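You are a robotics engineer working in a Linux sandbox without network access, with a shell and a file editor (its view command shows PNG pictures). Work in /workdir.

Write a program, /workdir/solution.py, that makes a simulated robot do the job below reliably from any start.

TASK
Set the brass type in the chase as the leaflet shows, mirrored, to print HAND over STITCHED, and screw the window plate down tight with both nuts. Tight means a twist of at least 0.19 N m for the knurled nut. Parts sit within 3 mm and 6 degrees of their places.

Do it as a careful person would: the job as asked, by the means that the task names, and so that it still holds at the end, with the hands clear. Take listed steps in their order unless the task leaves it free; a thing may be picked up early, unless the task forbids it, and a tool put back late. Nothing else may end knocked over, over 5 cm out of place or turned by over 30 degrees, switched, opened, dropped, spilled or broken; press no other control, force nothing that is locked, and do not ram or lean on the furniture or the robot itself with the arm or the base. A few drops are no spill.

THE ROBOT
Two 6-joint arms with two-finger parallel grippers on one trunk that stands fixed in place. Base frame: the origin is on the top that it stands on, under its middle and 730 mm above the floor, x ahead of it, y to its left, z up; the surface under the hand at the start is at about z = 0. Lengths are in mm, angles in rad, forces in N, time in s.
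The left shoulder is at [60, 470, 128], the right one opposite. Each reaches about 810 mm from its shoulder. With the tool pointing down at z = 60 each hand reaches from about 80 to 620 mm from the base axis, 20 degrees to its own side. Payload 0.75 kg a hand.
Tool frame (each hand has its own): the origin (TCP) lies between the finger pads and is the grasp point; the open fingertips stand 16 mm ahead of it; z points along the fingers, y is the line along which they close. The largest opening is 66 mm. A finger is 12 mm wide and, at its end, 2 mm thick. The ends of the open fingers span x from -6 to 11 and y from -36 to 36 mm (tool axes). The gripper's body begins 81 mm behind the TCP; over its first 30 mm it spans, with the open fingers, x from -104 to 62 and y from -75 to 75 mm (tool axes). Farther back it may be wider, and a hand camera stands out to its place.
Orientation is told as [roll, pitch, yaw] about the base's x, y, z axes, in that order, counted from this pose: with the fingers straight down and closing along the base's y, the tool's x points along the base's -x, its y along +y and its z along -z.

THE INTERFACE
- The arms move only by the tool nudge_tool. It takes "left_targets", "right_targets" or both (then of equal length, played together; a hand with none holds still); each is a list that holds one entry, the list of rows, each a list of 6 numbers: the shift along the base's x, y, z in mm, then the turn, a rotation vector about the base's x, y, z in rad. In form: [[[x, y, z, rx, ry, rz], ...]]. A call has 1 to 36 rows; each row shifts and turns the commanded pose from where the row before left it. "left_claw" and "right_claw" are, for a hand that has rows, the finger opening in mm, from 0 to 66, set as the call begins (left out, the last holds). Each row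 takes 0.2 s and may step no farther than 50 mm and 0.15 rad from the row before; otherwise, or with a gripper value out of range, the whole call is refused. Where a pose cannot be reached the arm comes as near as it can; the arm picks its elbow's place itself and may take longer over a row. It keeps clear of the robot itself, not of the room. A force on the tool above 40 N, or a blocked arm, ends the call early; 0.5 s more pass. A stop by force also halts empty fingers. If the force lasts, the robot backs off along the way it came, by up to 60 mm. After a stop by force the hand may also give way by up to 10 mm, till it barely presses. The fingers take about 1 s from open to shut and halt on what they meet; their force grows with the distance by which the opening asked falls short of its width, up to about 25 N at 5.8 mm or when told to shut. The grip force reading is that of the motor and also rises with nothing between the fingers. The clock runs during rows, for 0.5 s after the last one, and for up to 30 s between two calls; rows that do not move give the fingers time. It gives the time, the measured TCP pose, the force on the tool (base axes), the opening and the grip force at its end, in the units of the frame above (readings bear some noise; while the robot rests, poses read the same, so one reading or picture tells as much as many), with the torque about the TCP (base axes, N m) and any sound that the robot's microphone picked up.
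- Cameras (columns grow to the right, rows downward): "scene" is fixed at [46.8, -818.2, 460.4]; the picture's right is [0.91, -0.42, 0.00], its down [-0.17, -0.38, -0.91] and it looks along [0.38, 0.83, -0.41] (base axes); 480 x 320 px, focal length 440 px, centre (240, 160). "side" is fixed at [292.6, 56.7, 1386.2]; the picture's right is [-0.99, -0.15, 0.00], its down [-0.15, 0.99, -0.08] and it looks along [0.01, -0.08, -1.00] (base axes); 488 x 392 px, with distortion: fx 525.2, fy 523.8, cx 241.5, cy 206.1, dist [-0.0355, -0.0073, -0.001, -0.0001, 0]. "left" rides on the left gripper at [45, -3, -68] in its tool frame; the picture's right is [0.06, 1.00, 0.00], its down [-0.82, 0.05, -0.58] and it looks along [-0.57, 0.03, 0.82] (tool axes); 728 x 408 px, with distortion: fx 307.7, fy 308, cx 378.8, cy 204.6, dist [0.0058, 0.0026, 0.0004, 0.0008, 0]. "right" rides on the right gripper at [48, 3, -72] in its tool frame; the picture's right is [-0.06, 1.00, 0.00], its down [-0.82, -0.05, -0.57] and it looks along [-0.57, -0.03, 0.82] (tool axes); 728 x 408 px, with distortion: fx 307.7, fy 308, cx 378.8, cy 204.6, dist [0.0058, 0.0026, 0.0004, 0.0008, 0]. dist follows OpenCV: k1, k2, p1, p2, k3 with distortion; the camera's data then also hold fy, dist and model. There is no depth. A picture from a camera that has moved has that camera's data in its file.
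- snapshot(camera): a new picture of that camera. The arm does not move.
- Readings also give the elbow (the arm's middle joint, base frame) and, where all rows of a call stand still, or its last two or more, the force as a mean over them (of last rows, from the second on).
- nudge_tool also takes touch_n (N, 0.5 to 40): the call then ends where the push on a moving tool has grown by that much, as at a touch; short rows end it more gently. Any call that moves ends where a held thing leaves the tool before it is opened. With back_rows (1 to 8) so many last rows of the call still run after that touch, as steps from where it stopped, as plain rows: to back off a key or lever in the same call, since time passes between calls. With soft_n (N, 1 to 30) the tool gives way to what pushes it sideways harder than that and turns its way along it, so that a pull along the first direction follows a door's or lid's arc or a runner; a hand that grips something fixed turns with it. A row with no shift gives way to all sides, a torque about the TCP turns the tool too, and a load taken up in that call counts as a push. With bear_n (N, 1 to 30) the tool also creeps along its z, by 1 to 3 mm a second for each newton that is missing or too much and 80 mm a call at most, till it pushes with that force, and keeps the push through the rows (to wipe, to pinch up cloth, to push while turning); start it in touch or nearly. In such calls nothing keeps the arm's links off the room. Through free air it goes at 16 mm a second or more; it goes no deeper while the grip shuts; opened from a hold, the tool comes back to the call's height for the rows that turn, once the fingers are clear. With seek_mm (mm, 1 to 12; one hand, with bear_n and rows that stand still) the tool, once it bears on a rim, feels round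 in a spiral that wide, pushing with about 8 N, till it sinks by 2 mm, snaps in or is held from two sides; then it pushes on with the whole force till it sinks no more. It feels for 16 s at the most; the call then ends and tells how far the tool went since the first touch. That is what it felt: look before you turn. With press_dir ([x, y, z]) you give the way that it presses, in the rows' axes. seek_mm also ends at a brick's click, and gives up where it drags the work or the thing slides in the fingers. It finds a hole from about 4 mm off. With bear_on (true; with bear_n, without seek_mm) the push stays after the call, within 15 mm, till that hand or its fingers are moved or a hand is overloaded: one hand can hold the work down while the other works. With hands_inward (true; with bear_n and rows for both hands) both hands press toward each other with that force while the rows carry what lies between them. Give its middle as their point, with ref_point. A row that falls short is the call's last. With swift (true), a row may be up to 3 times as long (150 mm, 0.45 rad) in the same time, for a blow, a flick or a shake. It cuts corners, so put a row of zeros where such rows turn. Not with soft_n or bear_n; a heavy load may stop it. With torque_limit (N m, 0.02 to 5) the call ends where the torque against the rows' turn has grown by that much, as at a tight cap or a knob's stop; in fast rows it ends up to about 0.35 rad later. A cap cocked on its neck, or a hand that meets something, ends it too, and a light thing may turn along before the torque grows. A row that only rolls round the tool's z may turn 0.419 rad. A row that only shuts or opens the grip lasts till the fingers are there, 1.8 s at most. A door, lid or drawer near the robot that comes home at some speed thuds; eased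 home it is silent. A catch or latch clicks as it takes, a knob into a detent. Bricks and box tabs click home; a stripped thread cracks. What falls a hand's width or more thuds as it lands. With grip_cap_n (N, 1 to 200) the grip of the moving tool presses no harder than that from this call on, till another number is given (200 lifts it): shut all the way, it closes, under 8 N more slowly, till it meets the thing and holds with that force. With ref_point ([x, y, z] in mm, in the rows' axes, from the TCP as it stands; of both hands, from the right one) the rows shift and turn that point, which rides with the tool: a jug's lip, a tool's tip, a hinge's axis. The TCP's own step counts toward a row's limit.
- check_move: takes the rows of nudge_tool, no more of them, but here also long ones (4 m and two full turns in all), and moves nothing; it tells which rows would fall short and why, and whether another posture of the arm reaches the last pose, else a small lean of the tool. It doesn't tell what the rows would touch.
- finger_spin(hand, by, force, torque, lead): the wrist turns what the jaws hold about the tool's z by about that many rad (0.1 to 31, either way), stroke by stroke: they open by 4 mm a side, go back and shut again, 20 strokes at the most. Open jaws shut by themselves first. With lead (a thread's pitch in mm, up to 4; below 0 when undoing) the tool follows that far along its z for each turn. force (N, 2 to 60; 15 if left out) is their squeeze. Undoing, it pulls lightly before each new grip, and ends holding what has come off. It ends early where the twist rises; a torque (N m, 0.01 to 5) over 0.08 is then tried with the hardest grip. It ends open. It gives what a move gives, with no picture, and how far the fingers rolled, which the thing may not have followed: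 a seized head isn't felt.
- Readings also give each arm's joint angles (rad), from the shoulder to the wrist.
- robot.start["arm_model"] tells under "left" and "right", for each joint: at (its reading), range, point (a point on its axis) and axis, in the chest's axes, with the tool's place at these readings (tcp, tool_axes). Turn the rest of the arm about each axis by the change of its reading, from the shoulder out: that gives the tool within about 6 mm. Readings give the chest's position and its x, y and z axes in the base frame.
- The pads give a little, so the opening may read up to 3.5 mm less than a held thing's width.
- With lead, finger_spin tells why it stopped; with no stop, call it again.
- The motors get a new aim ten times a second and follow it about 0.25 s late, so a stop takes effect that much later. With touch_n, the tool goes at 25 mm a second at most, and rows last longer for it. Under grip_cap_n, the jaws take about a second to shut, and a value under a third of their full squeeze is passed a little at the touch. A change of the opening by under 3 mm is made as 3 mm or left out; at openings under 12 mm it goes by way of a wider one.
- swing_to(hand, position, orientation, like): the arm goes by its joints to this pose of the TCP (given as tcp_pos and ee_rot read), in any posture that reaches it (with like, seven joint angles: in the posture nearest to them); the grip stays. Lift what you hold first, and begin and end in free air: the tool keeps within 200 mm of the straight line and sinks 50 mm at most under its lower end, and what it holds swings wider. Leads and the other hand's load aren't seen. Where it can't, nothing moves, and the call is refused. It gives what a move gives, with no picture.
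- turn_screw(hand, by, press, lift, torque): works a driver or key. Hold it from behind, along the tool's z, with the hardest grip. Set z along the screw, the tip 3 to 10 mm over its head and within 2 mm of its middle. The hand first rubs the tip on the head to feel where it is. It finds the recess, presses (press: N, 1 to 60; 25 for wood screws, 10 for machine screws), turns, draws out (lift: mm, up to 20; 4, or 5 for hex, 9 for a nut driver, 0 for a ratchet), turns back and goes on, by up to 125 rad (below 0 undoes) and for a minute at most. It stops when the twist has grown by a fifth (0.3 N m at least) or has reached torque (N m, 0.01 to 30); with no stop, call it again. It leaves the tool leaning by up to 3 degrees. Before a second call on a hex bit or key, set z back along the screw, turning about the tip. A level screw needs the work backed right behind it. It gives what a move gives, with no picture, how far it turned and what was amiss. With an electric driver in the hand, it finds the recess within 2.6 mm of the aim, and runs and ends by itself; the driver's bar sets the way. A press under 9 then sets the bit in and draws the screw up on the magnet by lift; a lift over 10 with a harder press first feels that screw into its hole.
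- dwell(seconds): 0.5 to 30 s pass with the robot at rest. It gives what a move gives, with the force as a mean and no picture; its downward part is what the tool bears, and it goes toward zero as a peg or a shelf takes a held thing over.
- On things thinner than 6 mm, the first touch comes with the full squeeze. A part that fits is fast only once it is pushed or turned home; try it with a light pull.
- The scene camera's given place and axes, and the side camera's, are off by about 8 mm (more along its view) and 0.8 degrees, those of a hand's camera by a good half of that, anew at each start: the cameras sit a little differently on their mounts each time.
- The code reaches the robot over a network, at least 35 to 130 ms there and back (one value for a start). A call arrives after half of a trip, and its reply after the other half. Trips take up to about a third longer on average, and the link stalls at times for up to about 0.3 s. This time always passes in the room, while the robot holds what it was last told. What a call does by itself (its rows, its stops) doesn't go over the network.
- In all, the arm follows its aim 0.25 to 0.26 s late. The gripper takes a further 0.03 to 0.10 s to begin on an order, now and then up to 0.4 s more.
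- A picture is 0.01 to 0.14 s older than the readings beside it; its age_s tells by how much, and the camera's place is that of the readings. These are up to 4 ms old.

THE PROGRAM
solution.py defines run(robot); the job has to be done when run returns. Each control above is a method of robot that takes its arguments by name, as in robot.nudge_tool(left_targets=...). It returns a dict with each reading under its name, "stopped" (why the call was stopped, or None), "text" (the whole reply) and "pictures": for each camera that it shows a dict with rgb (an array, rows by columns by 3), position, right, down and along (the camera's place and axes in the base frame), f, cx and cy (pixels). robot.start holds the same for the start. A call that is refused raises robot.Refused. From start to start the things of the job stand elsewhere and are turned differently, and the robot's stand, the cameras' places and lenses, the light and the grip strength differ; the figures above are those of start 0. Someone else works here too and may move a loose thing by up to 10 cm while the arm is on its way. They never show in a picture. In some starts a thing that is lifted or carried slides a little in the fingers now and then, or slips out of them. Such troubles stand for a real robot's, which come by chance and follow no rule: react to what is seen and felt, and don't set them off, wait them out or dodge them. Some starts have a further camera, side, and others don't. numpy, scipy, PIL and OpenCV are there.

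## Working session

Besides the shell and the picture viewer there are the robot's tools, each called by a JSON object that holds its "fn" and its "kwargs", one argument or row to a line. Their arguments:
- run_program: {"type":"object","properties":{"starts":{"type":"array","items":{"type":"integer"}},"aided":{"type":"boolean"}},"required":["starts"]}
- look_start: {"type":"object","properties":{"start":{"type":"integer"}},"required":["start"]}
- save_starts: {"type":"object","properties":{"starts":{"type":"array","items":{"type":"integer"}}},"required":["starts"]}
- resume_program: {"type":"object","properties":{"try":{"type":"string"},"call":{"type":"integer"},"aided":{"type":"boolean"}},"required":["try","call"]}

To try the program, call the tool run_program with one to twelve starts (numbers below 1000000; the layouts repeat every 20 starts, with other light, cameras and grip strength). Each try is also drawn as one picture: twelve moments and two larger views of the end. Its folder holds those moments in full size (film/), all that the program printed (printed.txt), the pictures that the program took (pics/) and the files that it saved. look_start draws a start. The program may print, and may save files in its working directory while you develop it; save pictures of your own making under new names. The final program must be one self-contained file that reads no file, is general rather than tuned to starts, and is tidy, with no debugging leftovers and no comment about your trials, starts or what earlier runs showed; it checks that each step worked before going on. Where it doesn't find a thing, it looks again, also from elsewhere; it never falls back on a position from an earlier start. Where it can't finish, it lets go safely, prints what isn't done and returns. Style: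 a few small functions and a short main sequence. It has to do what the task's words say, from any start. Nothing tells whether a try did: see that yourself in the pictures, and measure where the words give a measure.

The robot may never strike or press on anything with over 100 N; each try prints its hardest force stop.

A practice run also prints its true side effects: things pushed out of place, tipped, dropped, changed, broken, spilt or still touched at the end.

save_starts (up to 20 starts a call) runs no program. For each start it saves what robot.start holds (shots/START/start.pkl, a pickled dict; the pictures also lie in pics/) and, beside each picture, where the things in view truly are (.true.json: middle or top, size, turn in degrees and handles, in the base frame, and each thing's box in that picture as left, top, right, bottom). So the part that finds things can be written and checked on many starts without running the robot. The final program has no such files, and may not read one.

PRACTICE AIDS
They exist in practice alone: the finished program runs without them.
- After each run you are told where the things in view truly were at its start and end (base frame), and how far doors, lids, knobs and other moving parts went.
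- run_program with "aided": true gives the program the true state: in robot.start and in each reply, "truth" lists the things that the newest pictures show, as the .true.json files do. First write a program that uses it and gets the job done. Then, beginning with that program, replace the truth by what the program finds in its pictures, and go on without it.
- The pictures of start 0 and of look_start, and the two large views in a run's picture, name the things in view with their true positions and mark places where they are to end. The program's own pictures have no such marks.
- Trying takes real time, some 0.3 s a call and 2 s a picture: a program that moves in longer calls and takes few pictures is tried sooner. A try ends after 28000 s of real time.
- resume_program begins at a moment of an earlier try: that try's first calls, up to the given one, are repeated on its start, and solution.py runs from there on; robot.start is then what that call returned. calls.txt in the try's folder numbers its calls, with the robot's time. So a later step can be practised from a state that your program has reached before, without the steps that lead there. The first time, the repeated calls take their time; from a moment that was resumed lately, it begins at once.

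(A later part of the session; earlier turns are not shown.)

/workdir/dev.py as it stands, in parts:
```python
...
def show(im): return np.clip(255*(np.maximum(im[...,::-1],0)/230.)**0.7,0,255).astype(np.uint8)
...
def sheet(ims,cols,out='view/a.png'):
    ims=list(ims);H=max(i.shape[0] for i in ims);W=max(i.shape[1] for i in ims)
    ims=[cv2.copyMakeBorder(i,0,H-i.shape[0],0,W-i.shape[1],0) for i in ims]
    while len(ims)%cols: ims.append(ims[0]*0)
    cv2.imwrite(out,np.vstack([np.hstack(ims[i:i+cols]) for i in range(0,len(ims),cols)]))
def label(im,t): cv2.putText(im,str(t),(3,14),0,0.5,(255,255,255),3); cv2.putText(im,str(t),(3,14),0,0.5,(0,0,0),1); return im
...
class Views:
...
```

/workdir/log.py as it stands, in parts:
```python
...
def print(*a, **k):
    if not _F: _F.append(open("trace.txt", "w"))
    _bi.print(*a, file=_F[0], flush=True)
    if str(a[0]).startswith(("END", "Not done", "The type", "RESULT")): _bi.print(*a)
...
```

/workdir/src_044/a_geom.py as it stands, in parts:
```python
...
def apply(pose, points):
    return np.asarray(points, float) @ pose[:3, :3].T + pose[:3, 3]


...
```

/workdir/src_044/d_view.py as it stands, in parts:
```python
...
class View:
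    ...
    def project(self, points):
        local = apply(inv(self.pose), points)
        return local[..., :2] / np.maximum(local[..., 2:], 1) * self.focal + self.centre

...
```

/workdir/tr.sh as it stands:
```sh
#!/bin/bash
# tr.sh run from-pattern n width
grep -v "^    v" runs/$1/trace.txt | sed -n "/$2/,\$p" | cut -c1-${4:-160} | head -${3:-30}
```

```bash
cd /workdir && cat dev.py; cat v2.py; ls runs/044_start40/pics | tail -5
```

```text
import glob,pickle,time
for _f in sorted(glob.glob('/workdir/src/[a-w]_*.py')): exec(compile(open(_f).read(),_f,'exec'))
np.set_printoptions(precision=2,suppress=True,linewidth=190)
def show(im): return np.clip(255*(np.maximum(im[...,::-1],0)/230.)**0.7,0,255).astype(np.uint8)
def draw(v,bodies,box=None,sc=4,others=()):
    if box is None:
        c=v.project(bodies[0][1][:3,3]).astype(int); box=(c[0]-45,c[1]-45,c[0]+45,c[1]+45)
    x0,y0,x1,y1=box; im=cv2.copyMakeBorder(show(v.rgb),300,300,300,300,0)[max(0,y0+300):y1+300,max(0,x0+300):x1+300]
    if im.shape[:2]!=(y1-y0,x1-x0): im=np.zeros((y1-y0,x1-x0,3),np.uint8)
    im=cv2.resize(im,None,fx=sc,fy=sc,interpolation=cv2.INTER_CUBIC)
    for i,(sh,p) in enumerate(bodies):
        l,n,ch=expected_edges(v,sh,p,[b for j,b in enumerate(bodies) if j!=i]+list(others))
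        for u,c in zip((v.project(apply(p,l))-[x0,y0]+.5)*sc-.5,ch): cv2.circle(im,tuple((u*16).astype(int)),16 if sc>1.5 else 8,[(255,255,0),(255,0,0),(0,255,255),(0,255,0),(0,0,255)][c],-1,cv2.LINE_AA,4)
    return im
def sheet(ims,cols,out='view/a.png'):
    ims=list(ims);H=max(i.shape[0] for i in ims);W=max(i.shape[1] for i in ims)
    ims=[cv2.copyMakeBorder(i,0,H-i.shape[0],0,W-i.shape[1],0) for i in ims]
    while len(ims)%cols: ims.append(ims[0]*0)
    cv2.imwrite(out,np.vstack([np.hstack(ims[i:i+cols]) for i in range(0,len(ims),cols)]))
def label(im,t): cv2.putText(im,str(t),(3,14),0,0.5,(255,255,255),3); cv2.putText(im,str(t),(3,14),0,0.5,(0,0,0),1); return im
def read_hand(r,h): return frame(Rotation.from_euler('xyz',r[h+'_ee_rot']).as_matrix(),r[h+'_tcp_pos'])
def old_views(s):
    L=pickle.load(open(f'runs/006_start{s}/log.pkl','rb')); st=L[0]['o']; out=[]; M={}
    given={h:inv(read_hand(st,h))@camera_pose(st['pictures'][h]) for h in HANDS}
    for l in L:
        if l['kind']=='snap' and l['tag']=='op66':
            h=l['h']; p=l['o']['pictures'][h]; M[h],q=find_mount(View(p,camera_pose(p)@inv(given[h]),given[h]),l['rd'][h+'_opening'])
    for l in L:
        if l['kind']=='snap':
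            h=l['h']; p=l['o']['pictures'][h]; v=View(p,camera_pose(p)@inv(given[h]),M[h]).hide_fingers(l['rd'][h+'_opening']); v.tag=l['tag']; v.h=h; out.append(v)
    return st,out,M
def tname(n): return '_' if 'blank' in n else '*' if 'loz' in n else n[7].upper()
def d6(a,b):
    m=inv(a)@b; return np.r_[m[:3,3],np.degrees(rotvec(m))]
class Views:
    def __init__(s,run):
        d=(glob.glob(f'/workdir/runs/{run}/') or glob.glob(f'/workdir/runs/{run}*/'))[0]; s.L=pickle.load(open(d+'log.pkl','rb'))
        s.fs=sorted((f for f in glob.glob(d+'pics/*.png') if not f.split('/')[-1].startswith('000')),key=lambda f:int(f.split('/')[-1].split('_')[0])); s.fs=s.fs[max(0,len(s.fs)-s.L[-1]['snap']-1):]
    def __len__(s): return len(s.L)
    def __getitem__(s,i):
        l=s.L[i]; v=View({**l['pic'],'rgb':cv2.imdecode(l['pic']['rgb'],1) if l['pic']['rgb'] is not None else np.ascontiguousarray(cv2.imread(s.fs[l['snap']])[...,::-1])},l['hand'],l['mount']).hide_fingers(l['op']); v.tag=l['tag']; v.h=l['h']; v.op=l['op']; v.l=l; return v
from dev import *
import sys
V=Views(sys.argv[1]); idx=eval(sys.argv[2]); cols=int(sys.argv[3]); y1=int(sys.argv[4]) if len(sys.argv)>4 else 408; sc=float(sys.argv[5]) if len(sys.argv)>5 else 1
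x0,x1=(int(sys.argv[6]),int(sys.argv[7])) if len(sys.argv)>6 else (0,728)
sheet([label(cv2.resize(show(V[i].rgb)[:y1,x0:x1],None,fx=sc,fy=sc,interpolation=cv2.INTER_AREA if sc<1 else cv2.INTER_CUBIC),f'{i} {V.L[i]["tag"]}') for i in idx],cols)
984_left.png
991_left.json
991_left.png
999_left.json
999_left.png
```

```bash
cd /workdir && cat > fin.py <<'E'
from dev import *
import sys
ims=[]
for s in eval(sys.argv[2]):
    V=Views(f'{sys.argv[1]}_start{s}')
    # the last view in which the whole chase shows best
    best=None
    for i in range(len(V)-1,max(len(V)-40,0),-1):
        l=V.L[i]
        if l['count']<18: break
        v=V[i]; P=apply(l['chase'],np.array([[x,y,8] for x in(-115,-60,0,60,115) for y in(-25,25)],float)); u=v.project(P)
        ok=((u[:,0]>0)&(u[:,0]<728)&(u[:,1]>0)&(u[:,1]<230)).sum()
        if best is None or ok>best[0]: best=(ok,i,v,l)
    ok,i,v,l=best
    xs,ys=np.meshgrid(np.arange(-125,125,.4),np.arange(45,-45,-.4)); P=apply(l['chase'],np.c_[xs.ravel(),ys.ravel(),np.full(xs.size,19.)]); u=v.project(P).astype(np.float32)
    ims.append(label(cv2.remap(show(v.rgb),u[:,0].reshape(xs.shape),u[:,1].reshape(xs.shape),cv2.INTER_CUBIC),f'{s} v{i}/{len(V)}'))
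sheet(ims,2)
E
./py fin.py 044 "range(40,52)"; ./tr.sh 044_start44 "== E" 60 190
```

```text
== E 14  t=922 view 239 real 1535 cpu 91
  sight v239 ?~-0.2 [ 300  432    9 -171] 0.84 -> ?~-0.1 [ 278  426    7 -173] 0.84
  pick left skew 0.0 cost 1.61 direct 1 lean None op 28 x [-1.4  8.4 -5.3] z [-0.2  5.3  8.5]
   TROUBLE stopped in row 2 (left hand): the force on the tool passed its limit at 59 N (the readings are from after the stop); the commanded pose is now the measured one
  sight v244 ?~-0.1 [ 278  426    7 -173] 0.84 -> ?~-0.1 [274 425   6   5] 0.79
  sight v245 ?~-0.1 [274 425   6   5] 0.79 -> ?~-0.1 [ 302  424   11 -172] 0.84
  sight v246 ?~-0.1 [ 302  424   11 -172] 0.84 -> ?~-0.1 [ 275  423    6 -172] 0.84
  pick left skew 0.0 cost 3.70 direct 1 lean None op 28 x [-1.3  8.4 -5.3] z [-0.8  5.2  8.5]
   TROUBLE stopped in row 2 (left hand): the force on the tool passed its limit at 49 N (the readings are from after the stop); the commanded pose is now the measured one
  sight v249 ?~-0.1 [ 275  423    6 -172] 0.84 -> ?~-0.2 [ 282  427    7 -171] 0.83
  pick left skew 0.0 cost 3.06 direct 0 lean 0.0 op 28 x [ 1.6 -9.9 -0. ] z [-0.1 -0.  10. ]
   held v253 op 13.8 off [-0.7 -0.1 -0.2  0.1  0.7  0.2]
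  ASIDE v254 ?~-0.2 [340  80  24 150] 1.00
  sight v255 ?~-0.2 [340  80  24 150] 1.00 -> ?~-0.1 [335  86  10 150] 0.94
  pick left skew 0.0 cost 1.57 direct 1 lean None op 28 x [ 4.3  7.3 -5.3] z [2.7 4.6 8.5]
   held v258 op 14.0 off [-0.1  0.1 -0.1  0.9  1.4  0.3]
  ASIDE v259 ? [340  40  25 179] 1.00
  sight v260 ? [340  40  25 179] 1.00 -> E [354  47  21   5] 0.93
  pick left skew 0.0 cost 0.08 direct 1 lean None op 28 x [9.9 0.9 0.7] z [-0.6 -0.5 10. ]
   held v263 op 13.0 off [ 0.8 -0.  -1.2  0.3 -0.1  0.7]
   IN PLACE True [ 0.  -0.2  0.5  0.2 -0.8  0.5] q 0.80/134
== D 15  t=1090 view 269 real 1775 cpu 115
  sight v269 D [ 301  223   19 -105] 0.90 -> D [ 304  221   22 -104] 0.92
  pick left skew 0.0 cost 0.06 direct 1 lean None op 28 x [-2.4 -9.7 -0.6] z [-0.5 -0.5 10. ]
   held v272 op 13.0 off [-1.2 -0.1 -1.4  0.5  0.2  1.1]
  ASIDE v282 D [340 100  25 -61] 1.00
  sight v283 D [340 100  25 -61] 1.00 -> D [345 105  21 -59] 0.92
  pick left skew 0.0 cost 0.08 direct 1 lean None op 28 x [ 5.1 -8.6 -0.1] z [-0.6 -0.5 10. ]
   held v287 op 13.0 off [-0.7 -0.  -0.   0.  -0.1 -0.2]
   IN PLACE True [-0.6 -0.  -1.1  0.3 -0.4  0.3] q 0.83/139
== plate 16  t=1178 view 293 real 1948 cpu 122
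  sight v293 plate [166  55  25  90] 0.76 -> plate [159  46  25  89] 0.86
  pick left skew 0.0 cost 0.08 direct 1 lean None op 66 x [ -0.2 -10.   -0.3] z [-0.8 -0.3 10. ]
   TROUBLE stopped in row 5 (left hand): the held thing left the tool; the commanded pose is now the measured one
  sight v298 plate [153  42  16 -92] 0.00 -> plate [156  35  30 -90] 0.93
  pick right skew 0.0 cost 0.26 direct 1 lean None op 66 x [-0.  10.  -0.5] z [ 0.2  0.5 10. ]
   held v302 op 57.2 off [-0.7 -0.5  3.   3.6 -0.3 -0.2]
   IN PLACE True [-0.2 -0.3  0.5  0.4 -0.9  0.3] q 0.69/201
== nut 17  t=1246 view 308 real 2043 cpu 138
  sight v308 nut~0.6 [113 -77  10 172] 0.98 -> nut [ 101 -103   12   -7] 0.91
  pick right skew 0.0 cost 6.40 direct 1 lean None op 40 x [ 9.4 -1.1  3.3] z [-3.   2.3  9.3]
   held v312 op 25.9 off [1.2 0.2 1.4 1.3 0.7 0.1]
  ASIDE v322 nut [ 220 -120   20   30] 1.00
  sight v323 nut [ 220 -120   20   30] 1.00 -> nut [ 219 -121   21    3] 1.02
  pick right skew 0.0 cost 0.20 direct 1 lean None op 40 x [-5.4  8.4  0.2] z [ 0.4 -0.  10. ]
   held v327 op 24.6 off [ 0.2 -0.   0.1  0.1 -0.3 -0.3]
   NUT v333 h 6.3 -> 6.9 fit [-0.3  0.3  6.9 -0.1  0.5 -0. ] q 0.75/98 hand [ 0.7  0.3 15.7 -0.  -0.   0.1]
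     stroke op 25.4
   NUT v335 h 6.0 -> 6.0 fit [-0.4  0.3  6.   0.   0.6 -0. ] q 0.78/101 hand [-1.2 -0.7 18.2 -0.3  0.1 -0.1]
     stroke op 24.6
   NUT v336 h 5.1 -> 5.2 fit [-0.4  0.3  5.2  0.3  0.8 -0. ] q 0.79/104 hand [ 0.7 -0.5 17.4 -0.2 -0.  -0.3]
     stroke op 24.3
   NUT v337 h 4.3 -> 4.4 fit [-0.5  0.3  4.3  0.2  0.6 -0. ] q 0.77/102 hand [ 1.  -0.8 17.4 -0.3  0.  -0.4]
     stroke op 24.6
   NUT v338 h 3.5 -> 3.4 fit [-0.5  0.3  3.3  0.5  0.6 -0. ] q 0.76/97 hand [ 1.  -0.1 17.6 -0.1 -0.1 -0.2]
     stroke op 24.6
   NUT v339 h 2.5 -> 2.5 fit [-0.5  0.3  2.5  0.3  0.8 -0.1] q 0.77/102 hand [ 0.7 -1.  17.3 -0.4 -0.  -0.2]
     stroke op 24.3
   NUT v340 h 1.6 -> 1.7 fit [-0.6  0.3  1.6  0.2  0.8 -0. ] q 0.81/108 hand [ 1.8 -1.4 16.9 -0.3 -0.1 -0.4]
     TIGHTEN 0.32 True op 24.0 -0.43:0.02 -0.72:0.02 -1.02:0.09 -1.31:0.15 -1.38:0.23 -1.43:0.27 -1.49:0.31 -1.55:0.39
```

View /workdir/view/a.png

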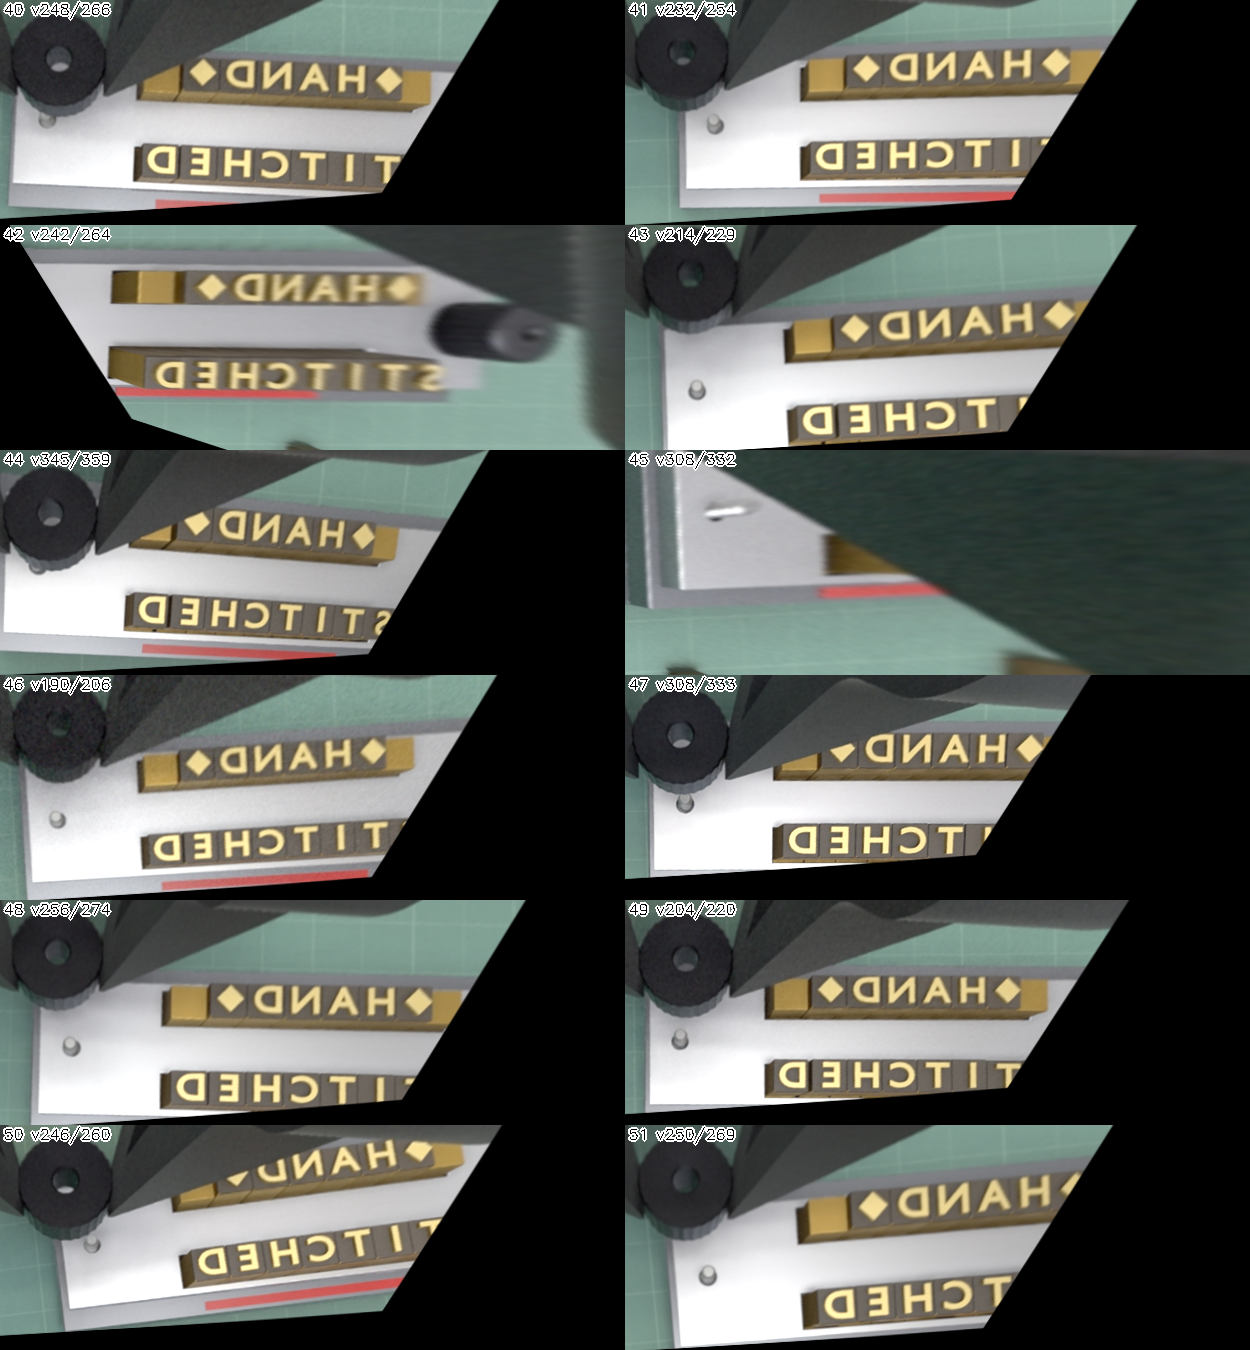

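```bash
cd /workdir && ./py v2.py 044_start44 "range(239,251)" 3 300 0.62; cat src/i_move.py
```

```text
# ---------------------------------------------------------------- taking and putting down

SHUT = {PLATE: 51}  # no farther, or fingers that lose the plate would sweep over the type


def empty(arm, name):
    return arm.opening < SHUT.get(name, 2) + 4


def refit(view, thing, reach, others=(), least=0.5):
    """The thing as it shows in a new picture, if it is within reach of where it was."""
    shape, free = SHAPES[thing.name], 0.001 if thing.name == NUT else 0.1
    if thing.name == PLATE:
        tries = [(shape, thing.pose, reach), (FACE_OF_PLATE, thing.pose, reach)]
        if not thing.quality:  # it has fallen: on the mat, the chase or the type, level or leaning
            tries += [(FACE_OF_PLATE, shift(z=z) @ thing.pose @ turn(X * tilt), 60) for z in (8, 30) for tilt in (0, 0.5, -0.5)]
        pose, share, count = max((locate(view, *way, others) for way in tries), key=lambda result: result[1] * result[2])
    else:
        others = () if thing.name == NUT else others
        guess = search(view, shape, thing.pose, (reach, reach, min(reach / 2, 9)), 1.5, others=others)[0]
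        pose, share, count = fit(view, shape, guess, [8, 8, 8, .04, .04, free], others, axes=guess[:3, :3])
    return Thing(thing.name, pose, share, view) if share >= least - 0.1 * (thing.name == NUT) and count >= 30 else None


def sight(bench, hint, grip):
    """Look at a known thing from just above; what really lies there, if anything."""
    bench.use(grip.arm)
    bench.failed.append(grip.thing.pose @ grip.hold)
    grip.arm.travel(lookout(grip), max(grip.opening, 50))
    view, place = grip.arm.look(), middle_of(hint)
    bench.note_room(view)
    seen = [thing for thing in bench.note_things(view, place) if norm(middle_of(thing)[:2] - place[:2]) < 60]
    bench.forget(hint)
    like = [thing for thing in seen if could_be(thing, hint.name) or hint.name == UNREAD != NUT != thing.name]
    stood = on_rim(hint) and hint.view is None and not any(map(stands, like))  # put there, so it only seems to lean
    if hint.name == PLATE or bench.under(hint) and (hint.name == NUT or all(apart(thing, hint) > 12 for thing in like)):
        faint = refit(view, hint, {PLATE: 36, NUT: 18}.get(hint.name, 9), bench.under(hint))
    elif stood or all(norm(middle_of(thing)[:2] - place[:2]) > 30 for thing in seen) and (hint.name == NUT or not stands(hint)):
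        faint = refit(view, hint, 24, least=0.5 if stood else 0.6)
    else:
        faint = None
    thing = above_table(faint) if faint else min(like, key=lambda thing: apart(thing, hint), default=None)
    if thing:
        bench.failed.pop()
        bench.forget(*[other for other in like if apart(other, thing) < 12])
        if on_rim(thing) and thing.pose[:3, 2] @ hint.pose[:3, 2] < 0:
            thing = turned_over(thing)  # its faces look alike
        thing = thing._replace(view=None, quality=1) if stood else thing
        bench.things.append(thing)
    return thing


def could_be(thing, name):
    """Whether it is the part of that name, or a block whose face does not show."""
    return thing.name == name or name in [*TYPE, UNREAD] and thing.name in (BLANK, UNREAD) and (
        thing.name == UNREAD or not stands(thing))


def close_in(bench, thing, name):
    """Look at a known thing from where it is best taken; the grip for it, if it could be the named part."""
    for looks in range(6):
        grip = choose_grip(bench, thing, 0.3 * looks ** 2)
        if grip and looks and poised(bench, grip):
            return grip
        if grip and grip.arm is not bench.arm:
            bench.use(grip.arm)
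            grip = grip if reachable(grip) else choose_grip(bench, thing)
        if not grip and looks < 2:  # it may prove to be within reach when seen from nearby
            nearer = shift(*30 * unit(np.r_[(350, 0) - middle_of(thing)[:2], 0]))
            grip = choose_grip(bench, thing._replace(pose=nearer @ thing.pose, view=None))
        thing = sight(bench, thing, grip) if grip else bench.forget(thing)
        if not (thing and could_be(thing, name)):
            return None


def find(bench, name):
    """Bring a hand over a thing that could be the named part, searching if none is known; the grip for it."""
    searches, last = 0, (bench.chase @ SEATS[bench.count])[:3, 3]
    for _ in range(20):
        hint = max((thing for thing in bench.things if could_be(thing, name)), default=None, key=lambda thing: (
            worth(thing) + 0.1 * stands(thing) + 0.2 * (thing.name == name) + len(bench.under(thing))
            - norm(middle_of(thing) - (bench.chase @ SEATS[bench.count])[:3, 3]) / 2000))
        if hint:
            last, grip = middle_of(hint), close_in(bench, hint, name)
            if grip:
                return grip
        elif searches < 3:
            searches += 1
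            bench.search_for([name, UNREAD][:1 + (name in TYPE)], last)
    raise Unfinished(f"the {title(name)} was not found within reach")


def pick(bench, grip):
    """Close in on the thing by sight, take it and lift it."""
    arm, thing = grip.arm, grip.thing
    bench.failed.append(thing.pose @ grip.hold)
    up, reach = 18 if corners(thing)[:, 2].min() > 8 else 25, 9
    for tries_left in range(5, -1, -1):
        goal = thing.pose @ grip.hold @ shift(z=up)
        arm.go(goal, pace=20 if reach > 5 else 9, opening=grip.opening)
        arm.settle(goal, 2 if up else 1.2, 2)
        seen = refit(arm.look(), thing._replace(pose=thing.pose @ grip.skew), reach, bench.under(thing))
        if not seen:
            raise Trouble(f"the {title(thing.name)} is not where it was")
        thing = seen._replace(pose=seen.pose @ inv(grip.skew))
        off = abs((inv(thing.pose @ grip.hold) @ arm.pose)[:3, 3])
        off[2] -= 3 * (thing.name == PLATE and (arm.pressed() or not tries_left))  # it may have no room under it
        if (off < ((3.5, 4, 5) if arm.pressed() else (1.4, 2.5, 1.8) if tries_left else (3.5, 4, 3.5))).all():
            break
        if not tries_left or up and arm.pressed():
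            raise Trouble(f"the hand does not get to the {title(thing.name)}")
        up, reach = 14 if arm.pressed() else 0 if off[1] < 3 and off[0] < 5 else min(up, 14), 4.5
    arm.relax(opening=SHUT.get(thing.name, 0))
    if empty(arm, thing.name):
        raise Trouble("the fingers shut on nothing")
    bench.forget(*[other for other in bench.things if other.view is grip.thing.view
                   and norm(middle_of(other) - middle_of(grip.thing)) < 5])
    centring = shift(y=-(inv(thing.pose @ grip.hold) @ arm.pose)[1, 3])
    arm.held = grip._replace(thing=thing, hold=inv(thing.pose) @ arm.pose @ centring)
    bench.taken, bench.troubles = thing, 0
    arm.go(shift(z=15) @ arm.pose, shift(z=HOVER) @ arm.pose, pace=20)
    bench.note_room(watch_held(arm))
    bench.failed.pop()


def watch_held(arm, others=()):
    """A new picture, with the hold brought up to date from it, and the held thing masked."""
    view, thing = arm.look(), arm.held.thing
    if empty(arm, thing.name):
        raise Trouble(f"the {title(thing.name)} is not in the fingers")
    shape, known, axes = HELD[thing.name], view.hand @ inv(arm.held.hold), view.hand[:3, :3]
    turns = {NUT: (.008, .002, .0002), PLATE: (.016, .012, .004)}.get(thing.name, (.004, .012, .004))
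    spread = np.array([.5, .2, .5, *turns])
    pose, share, count = fit(view, shape, known, spread, others, (3, 2, 2), axes)
    pad, best = view.hand @ inv(PAD), 1.3 * share * count
    for lean in (0, 0.2, -0.2, 0.45, -0.45)[:1 if thing.name in (BLANK, NUT) else 5]:
        if share > 0.65:
            break
        guess = search(view, shape, pad @ turn(Y * lean) @ inv(pad) @ known, (6, 6, 6), 1.5, others=others)[0]
        result = fit(view, shape, guess, 5 * spread, others, (4, 3, 2, 2), axes)
        aside = abs(between(known, result[0])[:3] @ axes[:, 1])
        if result[1] > 0.5 and result[1] * result[2] > best and aside < 2.5:
            (pose, share, count), best = result, result[1] * result[2]
    arm.held = arm.held._replace(thing=thing._replace(pose=pose, quality=share), hold=inv(pose) @ view.hand)
    if thing.name != PLATE:
        view.hide(view.silhouette(arm.held.thing))
    return view


def lower(arm, goal):
    """Go down to about the goal in short steps, till the held thing rests on something."""
    arm.go(goal @ shift(z=14), shift(z=14) @ goal, pace=20)
    for z in range(9, -20, -5):
        before = arm.pose[2, 3]
        arm.push(shift(z=z) @ goal, pace=3)
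        if before - arm.pose[2, 3] < 2 and arm.pose[2, 3] - goal[2, 3] - z > 4:
            break


def let_go(arm, opening):
    arm.relax(lowering=0.8)
    arm.grip(opening, grip_cap_n=FULL)
    arm.held = None
    arm.go(arm.pose @ shift(z=18), arm.pose @ shift(z=HOVER - 10), pace=14)


def put_aside(bench):
    """Put the held thing on a bare part of the mat, upright if it can be, or else back where it was taken from."""
    arm = bench.arm
    for _ in range(5):
        _, hand, rested = resting_place(bench, arm.held)
        if hand is None:
            hand, rested = bench.taken.pose @ arm.held.hold, bench.taken
        if norm(between(arm.pose, hand @ shift(z=HOVER)) * [1, 1, 1, 100, 100, 100]) < 35:
            break
        arm.travel(hand @ shift(z=HOVER))
        bench.note_room(watch_held(arm))
    lower(arm, hand)
    let_go(arm, max(arm.held.opening, arm.opening + 10))
    bench.things.append(rested._replace(quality=1))


def regain(bench):
    """After trouble: lift the hand clear, make its aim known again, and note where a lost thing should be."""
    arm = bench.arm
    bench.troubles += 1
    below = arm.pose[:3, 3] * (1, 1, 0) + Z * MAT
    if arm.held and empty(arm, arm.held.thing.name):
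        bench.things.append(Thing(arm.held.thing.name, upright(*below, heading(arm.pose @ inv(arm.held.hold)))))
        arm.held = None
    opening = None if arm.held else max(arm.opening + 10, 23)
    arm.send([arm.aim] * 4 + [shift(z=max(20, TRAVEL - arm.pose[2, 3])) @ arm.aim], opening, grip_cap_n=FULL)
    arm.swing(arm.rest(arm.joints), arm.joints)
    if arm.joints[4] < 0.1:  # the wrist has flipped over
        arm.park()
```

View /workdir/view/a.png

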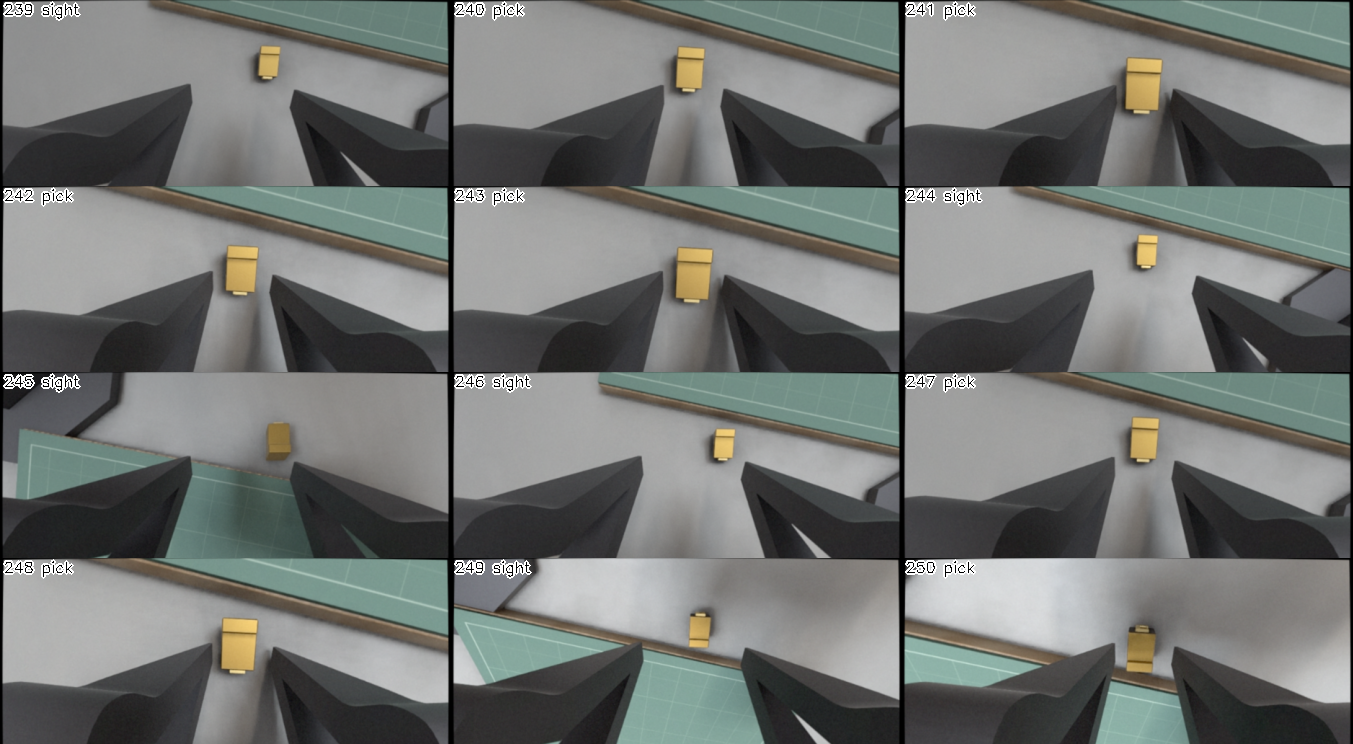

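```bash
cd /workdir && cat rd.py; ./py - <<'E'
from dev import *
V=Views('044_start44')
for i in range(239,254): print(i,V.L[i]['t'],V.L[i]['hand'][:3,3],V.L[i]['hand'][:3,2])
E
cat src/h_plan.py
```

```text
from dev import *
import sys
run,t0,t1=sys.argv[1],float(sys.argv[2]),float(sys.argv[3])
R=pickle.load(open(f'runs/{run}/reads.pkl','rb'))
st=pickle.load(open('shots/0/start.pkl','rb'))
class P: start=st
A={h:Arm(P,h) for h in HANDS}
np.set_printoptions(precision=2,suppress=True,linewidth=220)
for t,h,j,aj,F,M,J,op,fn in R:
    if t0<=t<=t1:
        p=A[h].forward(j)[0]; a=A[h].forward(aj)[0]
        print('%.1f'%t,h[0],fn[:7],'p',p[:3,3].round(),'z',p[:3,2].round(2),'x',p[:3,0].round(2),'j',j.round(2),'aim-',(between(p,a)[:3]).round().astype(int),'F',np.round(F).astype(int),'M',np.round(M,1),'op %.0f'%op)
239 931.0 [290.43 472.88  74.02] [-0.12  0.52  0.85]
240 933.8 [275.69 451.73  34.66] [-0.02  0.53  0.85]
241 935.4 [277.66 436.73  10.86] [-0.05  0.52  0.86]
242 937.6 [277.7  439.91  22.32] [-0.08  0.5   0.86]
243 939.2 [278.66 435.16  11.55] [-0.08  0.49  0.87]
244 948.4 [276.73 465.25  71.64] [-0.02  0.53  0.85]
245 957.1 [277.94 385.96  71.62] [ 0.06 -0.52  0.85]
246 966.6 [292.51 464.23  77.43] [-0.11  0.51  0.85]
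247 969.7 [271.59 448.94  34.55] [-0.08  0.52  0.85]
248 971.3 [272.99 432.48  11.31] [-0.07  0.51  0.86]
249 988.7 [274.37 430.52  81.67] [ 0. -0.  1.]
250 994.1 [281.54 425.6   42.55] [-0.01 -0.    1.  ]
251 995.5 [280.43 421.58  18.1 ] [-0.01 -0.01  1.  ]
252 998.6 [279.43 419.21  18.67] [-0.   -0.01  1.  ]
253 1001.3 [281.39 418.6   84.65] [-0.01 -0.01  1.  ]


# ---------------------------------------------------------------- choosing a grip

# thing: as it is once the fingers have shut; skew: its pose before that, and hold: the hand's pose, both in its frame;
# lean: about the closing axis when the hand lets go, None if it is to right the thing.
Grip = namedtuple("Grip", "cost arm thing skew hold opening lean direct")
LEANS = np.radians([0, 10, -10, 20, -20, 32, -32])
PAD = shift(3.5, 0, 11)
HOVER, DETOUR, SKEWED = 65, 3.0, 4.0
HOUSING = np.array([[x, y, z] for z, reach in ((81, 104), (104, 125), (170, 125)) for x, y in [
    (reach, 0), (reach - 8, 30), (reach - 8, -30), (50, 65), (50, -65), (0, 75), (0, -75), (-45, 55), (-45, -55),
    (-62, 0)]] + [[-58, 20, 58], [-58, -20, 58]])


def finger_points(opening, heights=(0, 7, 14, 24)):
    return np.array([[x, side * (opening / 2 + y), h - 16] for h in heights for side in (-1, 1)
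                     for x in (-8.9 - 0.18 * h, -3.8, 1.3 + 0.37 * h) for y in (0, 2 + 0.45 * h)])


def crowding(hands, opening, boxes, floor):
    """How close the open hand comes to the boxes at each pose: 0 with room to spare, high if it would touch."""
    local = np.vstack([finger_points(opening), HOUSING])
    margin = np.where(local[:, 2] > 40, 7, 0)
    points = local @ hands[:, :3, :3].transpose(0, 2, 1) + hands[:, None, :3, 3]
    gaps = np.where(margin, points[..., 2] - floor - MAT, 99)
    for pose, size in boxes:
        near = norm(hands[:, :2, 3] - pose[:2, 3]) < 220 + size[0]
        gaps[near] = np.minimum(gaps[near], norm(np.maximum(abs(apply(inv(pose), points[near])) - size, 0)))
    return np.interp((gaps - margin).min(1), [-7, 0, 2.5, 8], [12, 6, 0.6, 0])


def effort(arm, hands):
    return np.maximum(arm.strain(hands), arm.strain(hands @ shift(z=HOVER)))


def effort_to_set(bench, arm, name, hold):
    """How awkward it is to bring a thing so held to the next seat, tilted as it is on the way in."""
    seat = bench.chase @ SEATS[bench.count]
    return max(effort(arm, seat @ hold), arm.strain(seat @ shift(z=46) @ turn(-0.12 * X * (name != NUT)) @ hold))


def twins(thing):
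    """The thing in each pose in which it looks the same."""
    if thing.name != NUT:
        turns = [turn(Z * half) for half in (0, PI)[:1 + (thing.name in HALF_WAY_ROUND)]]
    elif abs(thing.pose[2, 2]) > 0.92:
        turns = [turn(Z * angle) for angle in np.arange(6) * PI / 6]
    else:
        turns = [turn(Z * np.arctan2(thing.pose[2, 1], thing.pose[2, 0]))]
    return [thing._replace(pose=thing.pose @ step) for step in turns]


def shoved(thing):
    """The thing as it is, and as the shutting fingers can turn it: on the spot, and a leaning nut onto its rim."""
    axis, middle = thing.pose[:3, 2], middle_of(thing)
    if thing.name == PLATE or thing.name == NUT and abs(axis[2]) > 0.92:
        return [thing]
    tips = [0 * Z, unit(np.cross(Z, axis)) * np.arcsin(axis[2])] if thing.name == NUT and abs(axis[2]) > 0.3 else [0 * Z]
    turns = [upright(*middle, yaw) @ turn(tip) @ shift(*-middle) for tip in tips for yaw in (0, -0.5, 0.5)]
    return [thing] + [thing._replace(pose=step @ thing.pose) for step in turns[1:]]


def holds(thing):
    """The ways in which the fingers can take the thing: hold, width and lean."""
    pose, floor, round_ = thing.pose, corners(thing)[:, 2].min(), thing.name == NUT
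    widths = {NUT: (None, 26, 9), PLATE: (None, 57.6, None)}.get(thing.name, (14.5, 14, 23))
    for axis, width in enumerate(widths):
        if width is None or abs(pose[2, axis]) > 0.45:
            continue
        for closing in (pose[:3, axis], -pose[:3, axis]):
            up = pose[:3, 2] * np.sign(pose[2, 2]) if abs(pose[2, 2]) > 0.92 else unit(Z - closing * closing[2])
            for lean in [0.7] if round_ and stands(turned_over(thing)) else LEANS:
                axes = np.c_[np.cross(closing, up), closing, up] @ rot(Y * lean)
                if round_ and not stands(thing):
                    pad = pose[:3, 3] + 9.5 * up * (axis == 2)
                elif round_ or thing.name == PLATE:
                    pad = apply(pose, Z * (1.8 if round_ else -1)) - 2 * axes[:, 0] * round_
                elif stands(thing):
                    aside = -2.8 - 8 * max(0, axes[:, 2] @ pose[:3, 0]) if axis == 1 else 0
                    pad = apply(pose, (aside, 0, body_top(thing.name) - 4.6))
                else:
                    pad = apply(pose, Z * (12.5 if axis < 2 else 11))
                hand = frame(axes, pad) @ PAD
                clear = floor + 2 - 0.7 * round_ - apply(hand, finger_points(width, [0]))[:, 2].min()
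                yield inv(pose) @ shift(z=max(0, clear) * (thing.name != PLATE)) @ hand, width, lean


def fit_to_set(name, hold, slack=0):
    """Whether a thing so held can go straight to its place, without the fingers meeting the type."""
    limit = {NUT: 0.12, PLATE: 0.45}.get(name, 0.65)
    if abs(hold[1, 1]) < 0.95 or hold[2, 2] < np.cos(limit):
        return False
    if name in (NUT, PLATE):
        return abs(hold[0, 3]) < (5 if name == NUT else 25)
    fingers = apply(hold, finger_points(0, np.arange(0, 20, 1.5)))
    beside = fingers[fingers[:, 2] < body_top(name) + 0.5]
    return len(beside) > 36 and beside[:, 0].max() < 6.5 + slack and beside[:, 2].min() > 5.5


def righting(name, hold):
    """The lean that brings a thing so held nearest to upright, or from its head to its side; the tilt left."""
    tilt = np.arctan2(hold[2, 0], hold[2, 2])
    on_head = tilt > (2.2 if name == NUT else 2.45)
    lean = np.clip(-tilt, -0.8 if on_head and name == NUT else -0.66, 0.58)
    return lean, tilt + lean - PI / 2 * on_head


def grips(bench, thing):
    """All grips on the thing, with what each costs apart from reaching it."""
    for twin, taken in [(twin, taken) for twin in twins(thing) for taken in shoved(twin)]:
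        for hold, width, lean in holds(taken):
            if taken is not twin:
                points = apply(inv(taken.pose @ hold), corners(twin))
                width = 2 * abs(points[(abs(points[:, 0] + 2.5) < 9.5) & (points[:, 2] > -17), 1]).max(initial=width / 2)
            left = righting(thing.name, hold)[1]
            tips = 1.0 if thing.name == NUT else 0.55 if twin.pose[2, 2] > -0.7 else 0.8
            rights = abs(hold[2, 1]) < 0.3 and -0.01 < left < tips
            for arm in bench.arms:
                at_seat = effort_to_set(bench, arm, thing.name, hold) if fit_to_set(thing.name, hold) else np.inf
                direct = at_seat < np.inf if stands(thing) else rights
                onward = DETOUR if not direct else at_seat + 0.2 * (hold[0, 0] < 0) if stands(thing) else 2 * left
                cost = onward + abs(lean) + abs((taken.pose @ hold)[2, 1]) + 0.05 * (arm is not bench.arm)
                yield Grip(cost + SKEWED * (taken is not twin), arm, taken, inv(taken.pose) @ twin.pose, hold,
                           min(width + 14, 66), None if rights else lean, direct)


def mat_crowding(grip):
    """How close a finger comes to the mat's edge, if the thing lies on the table beside it."""
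    view, floor = grip.thing.view, corners(grip.thing)[:, 2].min()
    if view is None or grip.thing.name == PLATE or floor > 12:
        return 0
    ring = view.mat(np.c_[circle(24) + middle_of(grip.thing)[:2], np.full(20, floor + MAT)])
    if (ring > 0).sum() > (0.55 if floor > 7 else 0.8) * (ring != 0).sum():
        return 0
    fingers = apply(grip.thing.pose @ grip.hold, finger_points(grip.opening, np.arange(0, 25, 3)))
    for gap, cost in ((0, 6), (1.5, 3), (3, 1.5), (4.5, 0.5)):
        low = fingers[fingers[:, 2] < floor + MAT + gap] * (1, 1, 0) + Z * (floor + MAT)
        if len(low) and (view.mat(low[:, None] + np.pad(circle(gap, corners=8), ((0, 0), (0, 1)))) > 0).any():
            return cost
    return 0


def resting_place(bench, grip):
    """The best place on the mat for a thing held by this grip: cost, the hand's pose there and the thing at rest."""
    lean, left = righting(grip.thing.name, grip.hold) if grip.lean is None else (grip.lean, 0)
    held = grip.thing._replace(pose=turn(Y * lean) @ inv(grip.hold), view=None)
    hand = shift(*-middle_of(held)[:2], -corners(held)[:, 2].min()) @ turn(Y * lean)
    rested = held._replace(pose=turn(-Y * left) @ held.pose)
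    rested = rested._replace(pose=shift(*-middle_of(rested)[:2], -corners(rested)[:, 2].min()) @ rested.pose)
    places = np.array([upright(*spot, yaw) for spot in SPOTS[bench.free] for yaw in np.arange(12) * PI / 6]).reshape(-1, 4, 4)
    cost = effort(grip.arm, places @ hand) + norm(places[:, :3, 3] - (bench.chase @ SEATS[bench.count])[:3, 3]) / 1000
    best = np.argsort(cost)[:min(500, np.isfinite(cost).sum())]
    if not len(best) or grip.thing.name == PLATE:
        return np.inf, None, None
    places, cost, boxes = places[best], cost[best], bench.obstacles(grip.thing)
    onward = np.full(len(places), DETOUR)
    for then in grips(bench, rested):
        if then.direct and then.cost < DETOUR:
            hands = places @ then.thing.pose @ then.hold
            price = then.cost + effort(then.arm, hands)
            better = price < onward
            price[better] += crowding(hands[better], then.opening, boxes, MAT)
            onward = np.minimum(onward, price)
    cost += onward + crowding(places @ hand, grip.opening, boxes, MAT)
    return cost.min(), places[cost.argmin()] @ hand, rested._replace(pose=places[cost.argmin()] @ rested.pose)


def lookout(grip):
    return grip.thing.pose @ grip.hold @ shift(-8, 0, HOVER)


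def reachable(grip):
    return grip.arm.reaches(lookout(grip), grip.thing.pose @ grip.hold @ shift(z=-4))


def poised(bench, grip):
    """Whether the hand in use is turned about as it is for this grip."""
    return grip.arm is bench.arm and norm(between(grip.arm.pose, grip.thing.pose @ grip.hold)[3:]) < 0.45


def choose_grip(bench, thing, inertia=0.0):
    """The best grip on the thing: one that takes it to its seat or rights it, or else leads to such a one."""
    boxes, options = bench.obstacles(thing), {}
    floor = bench.chase[2, 3] - 15 if bench.under(thing) else corners(thing)[:, 2].min()
    for grip in grips(bench, thing):
        hand = grip.thing.pose @ grip.hold
        cost = grip.cost + effort(grip.arm, hand) + inertia * (not poised(bench, grip))
        if cost < np.inf:
            cost += 2 * sum(norm(between(hand, tried) * [1, 1, 1, 100, 100, 100]) < 30 for tried in bench.failed)
            for narrow in (0, 5, 10)[:1 if thing.name == PLATE else 3]:
                option = grip._replace(opening=grip.opening - narrow)
                room = crowding(hand[None], option.opening, boxes, floor)[0] + mat_crowding(option) + (narrow / 8.5) ** 3
                options.setdefault((grip.arm, *hand.round(2).flat), []).append(option._replace(cost=cost + room))
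    best, count = (np.inf, None), 0
    for grip in sorted((min(same, key=lambda grip: grip.cost) for same in options.values()), key=lambda grip: grip.cost):
        if grip.cost >= best[0] or count == 16:
            break
        reached = reachable(grip) if grip.cost + 0.5 * (not grip.direct) < best[0] else False
        if reached is not False:
            onward = 0 if grip.direct else min(resting_place(bench, grip)[0], 99)
            doubt = 5 * (reached is None and inertia > 0)
            best, count = min(best, (grip.cost + onward + doubt, grip), key=lambda pair: pair[0]), count + 1
    return best[1]
```

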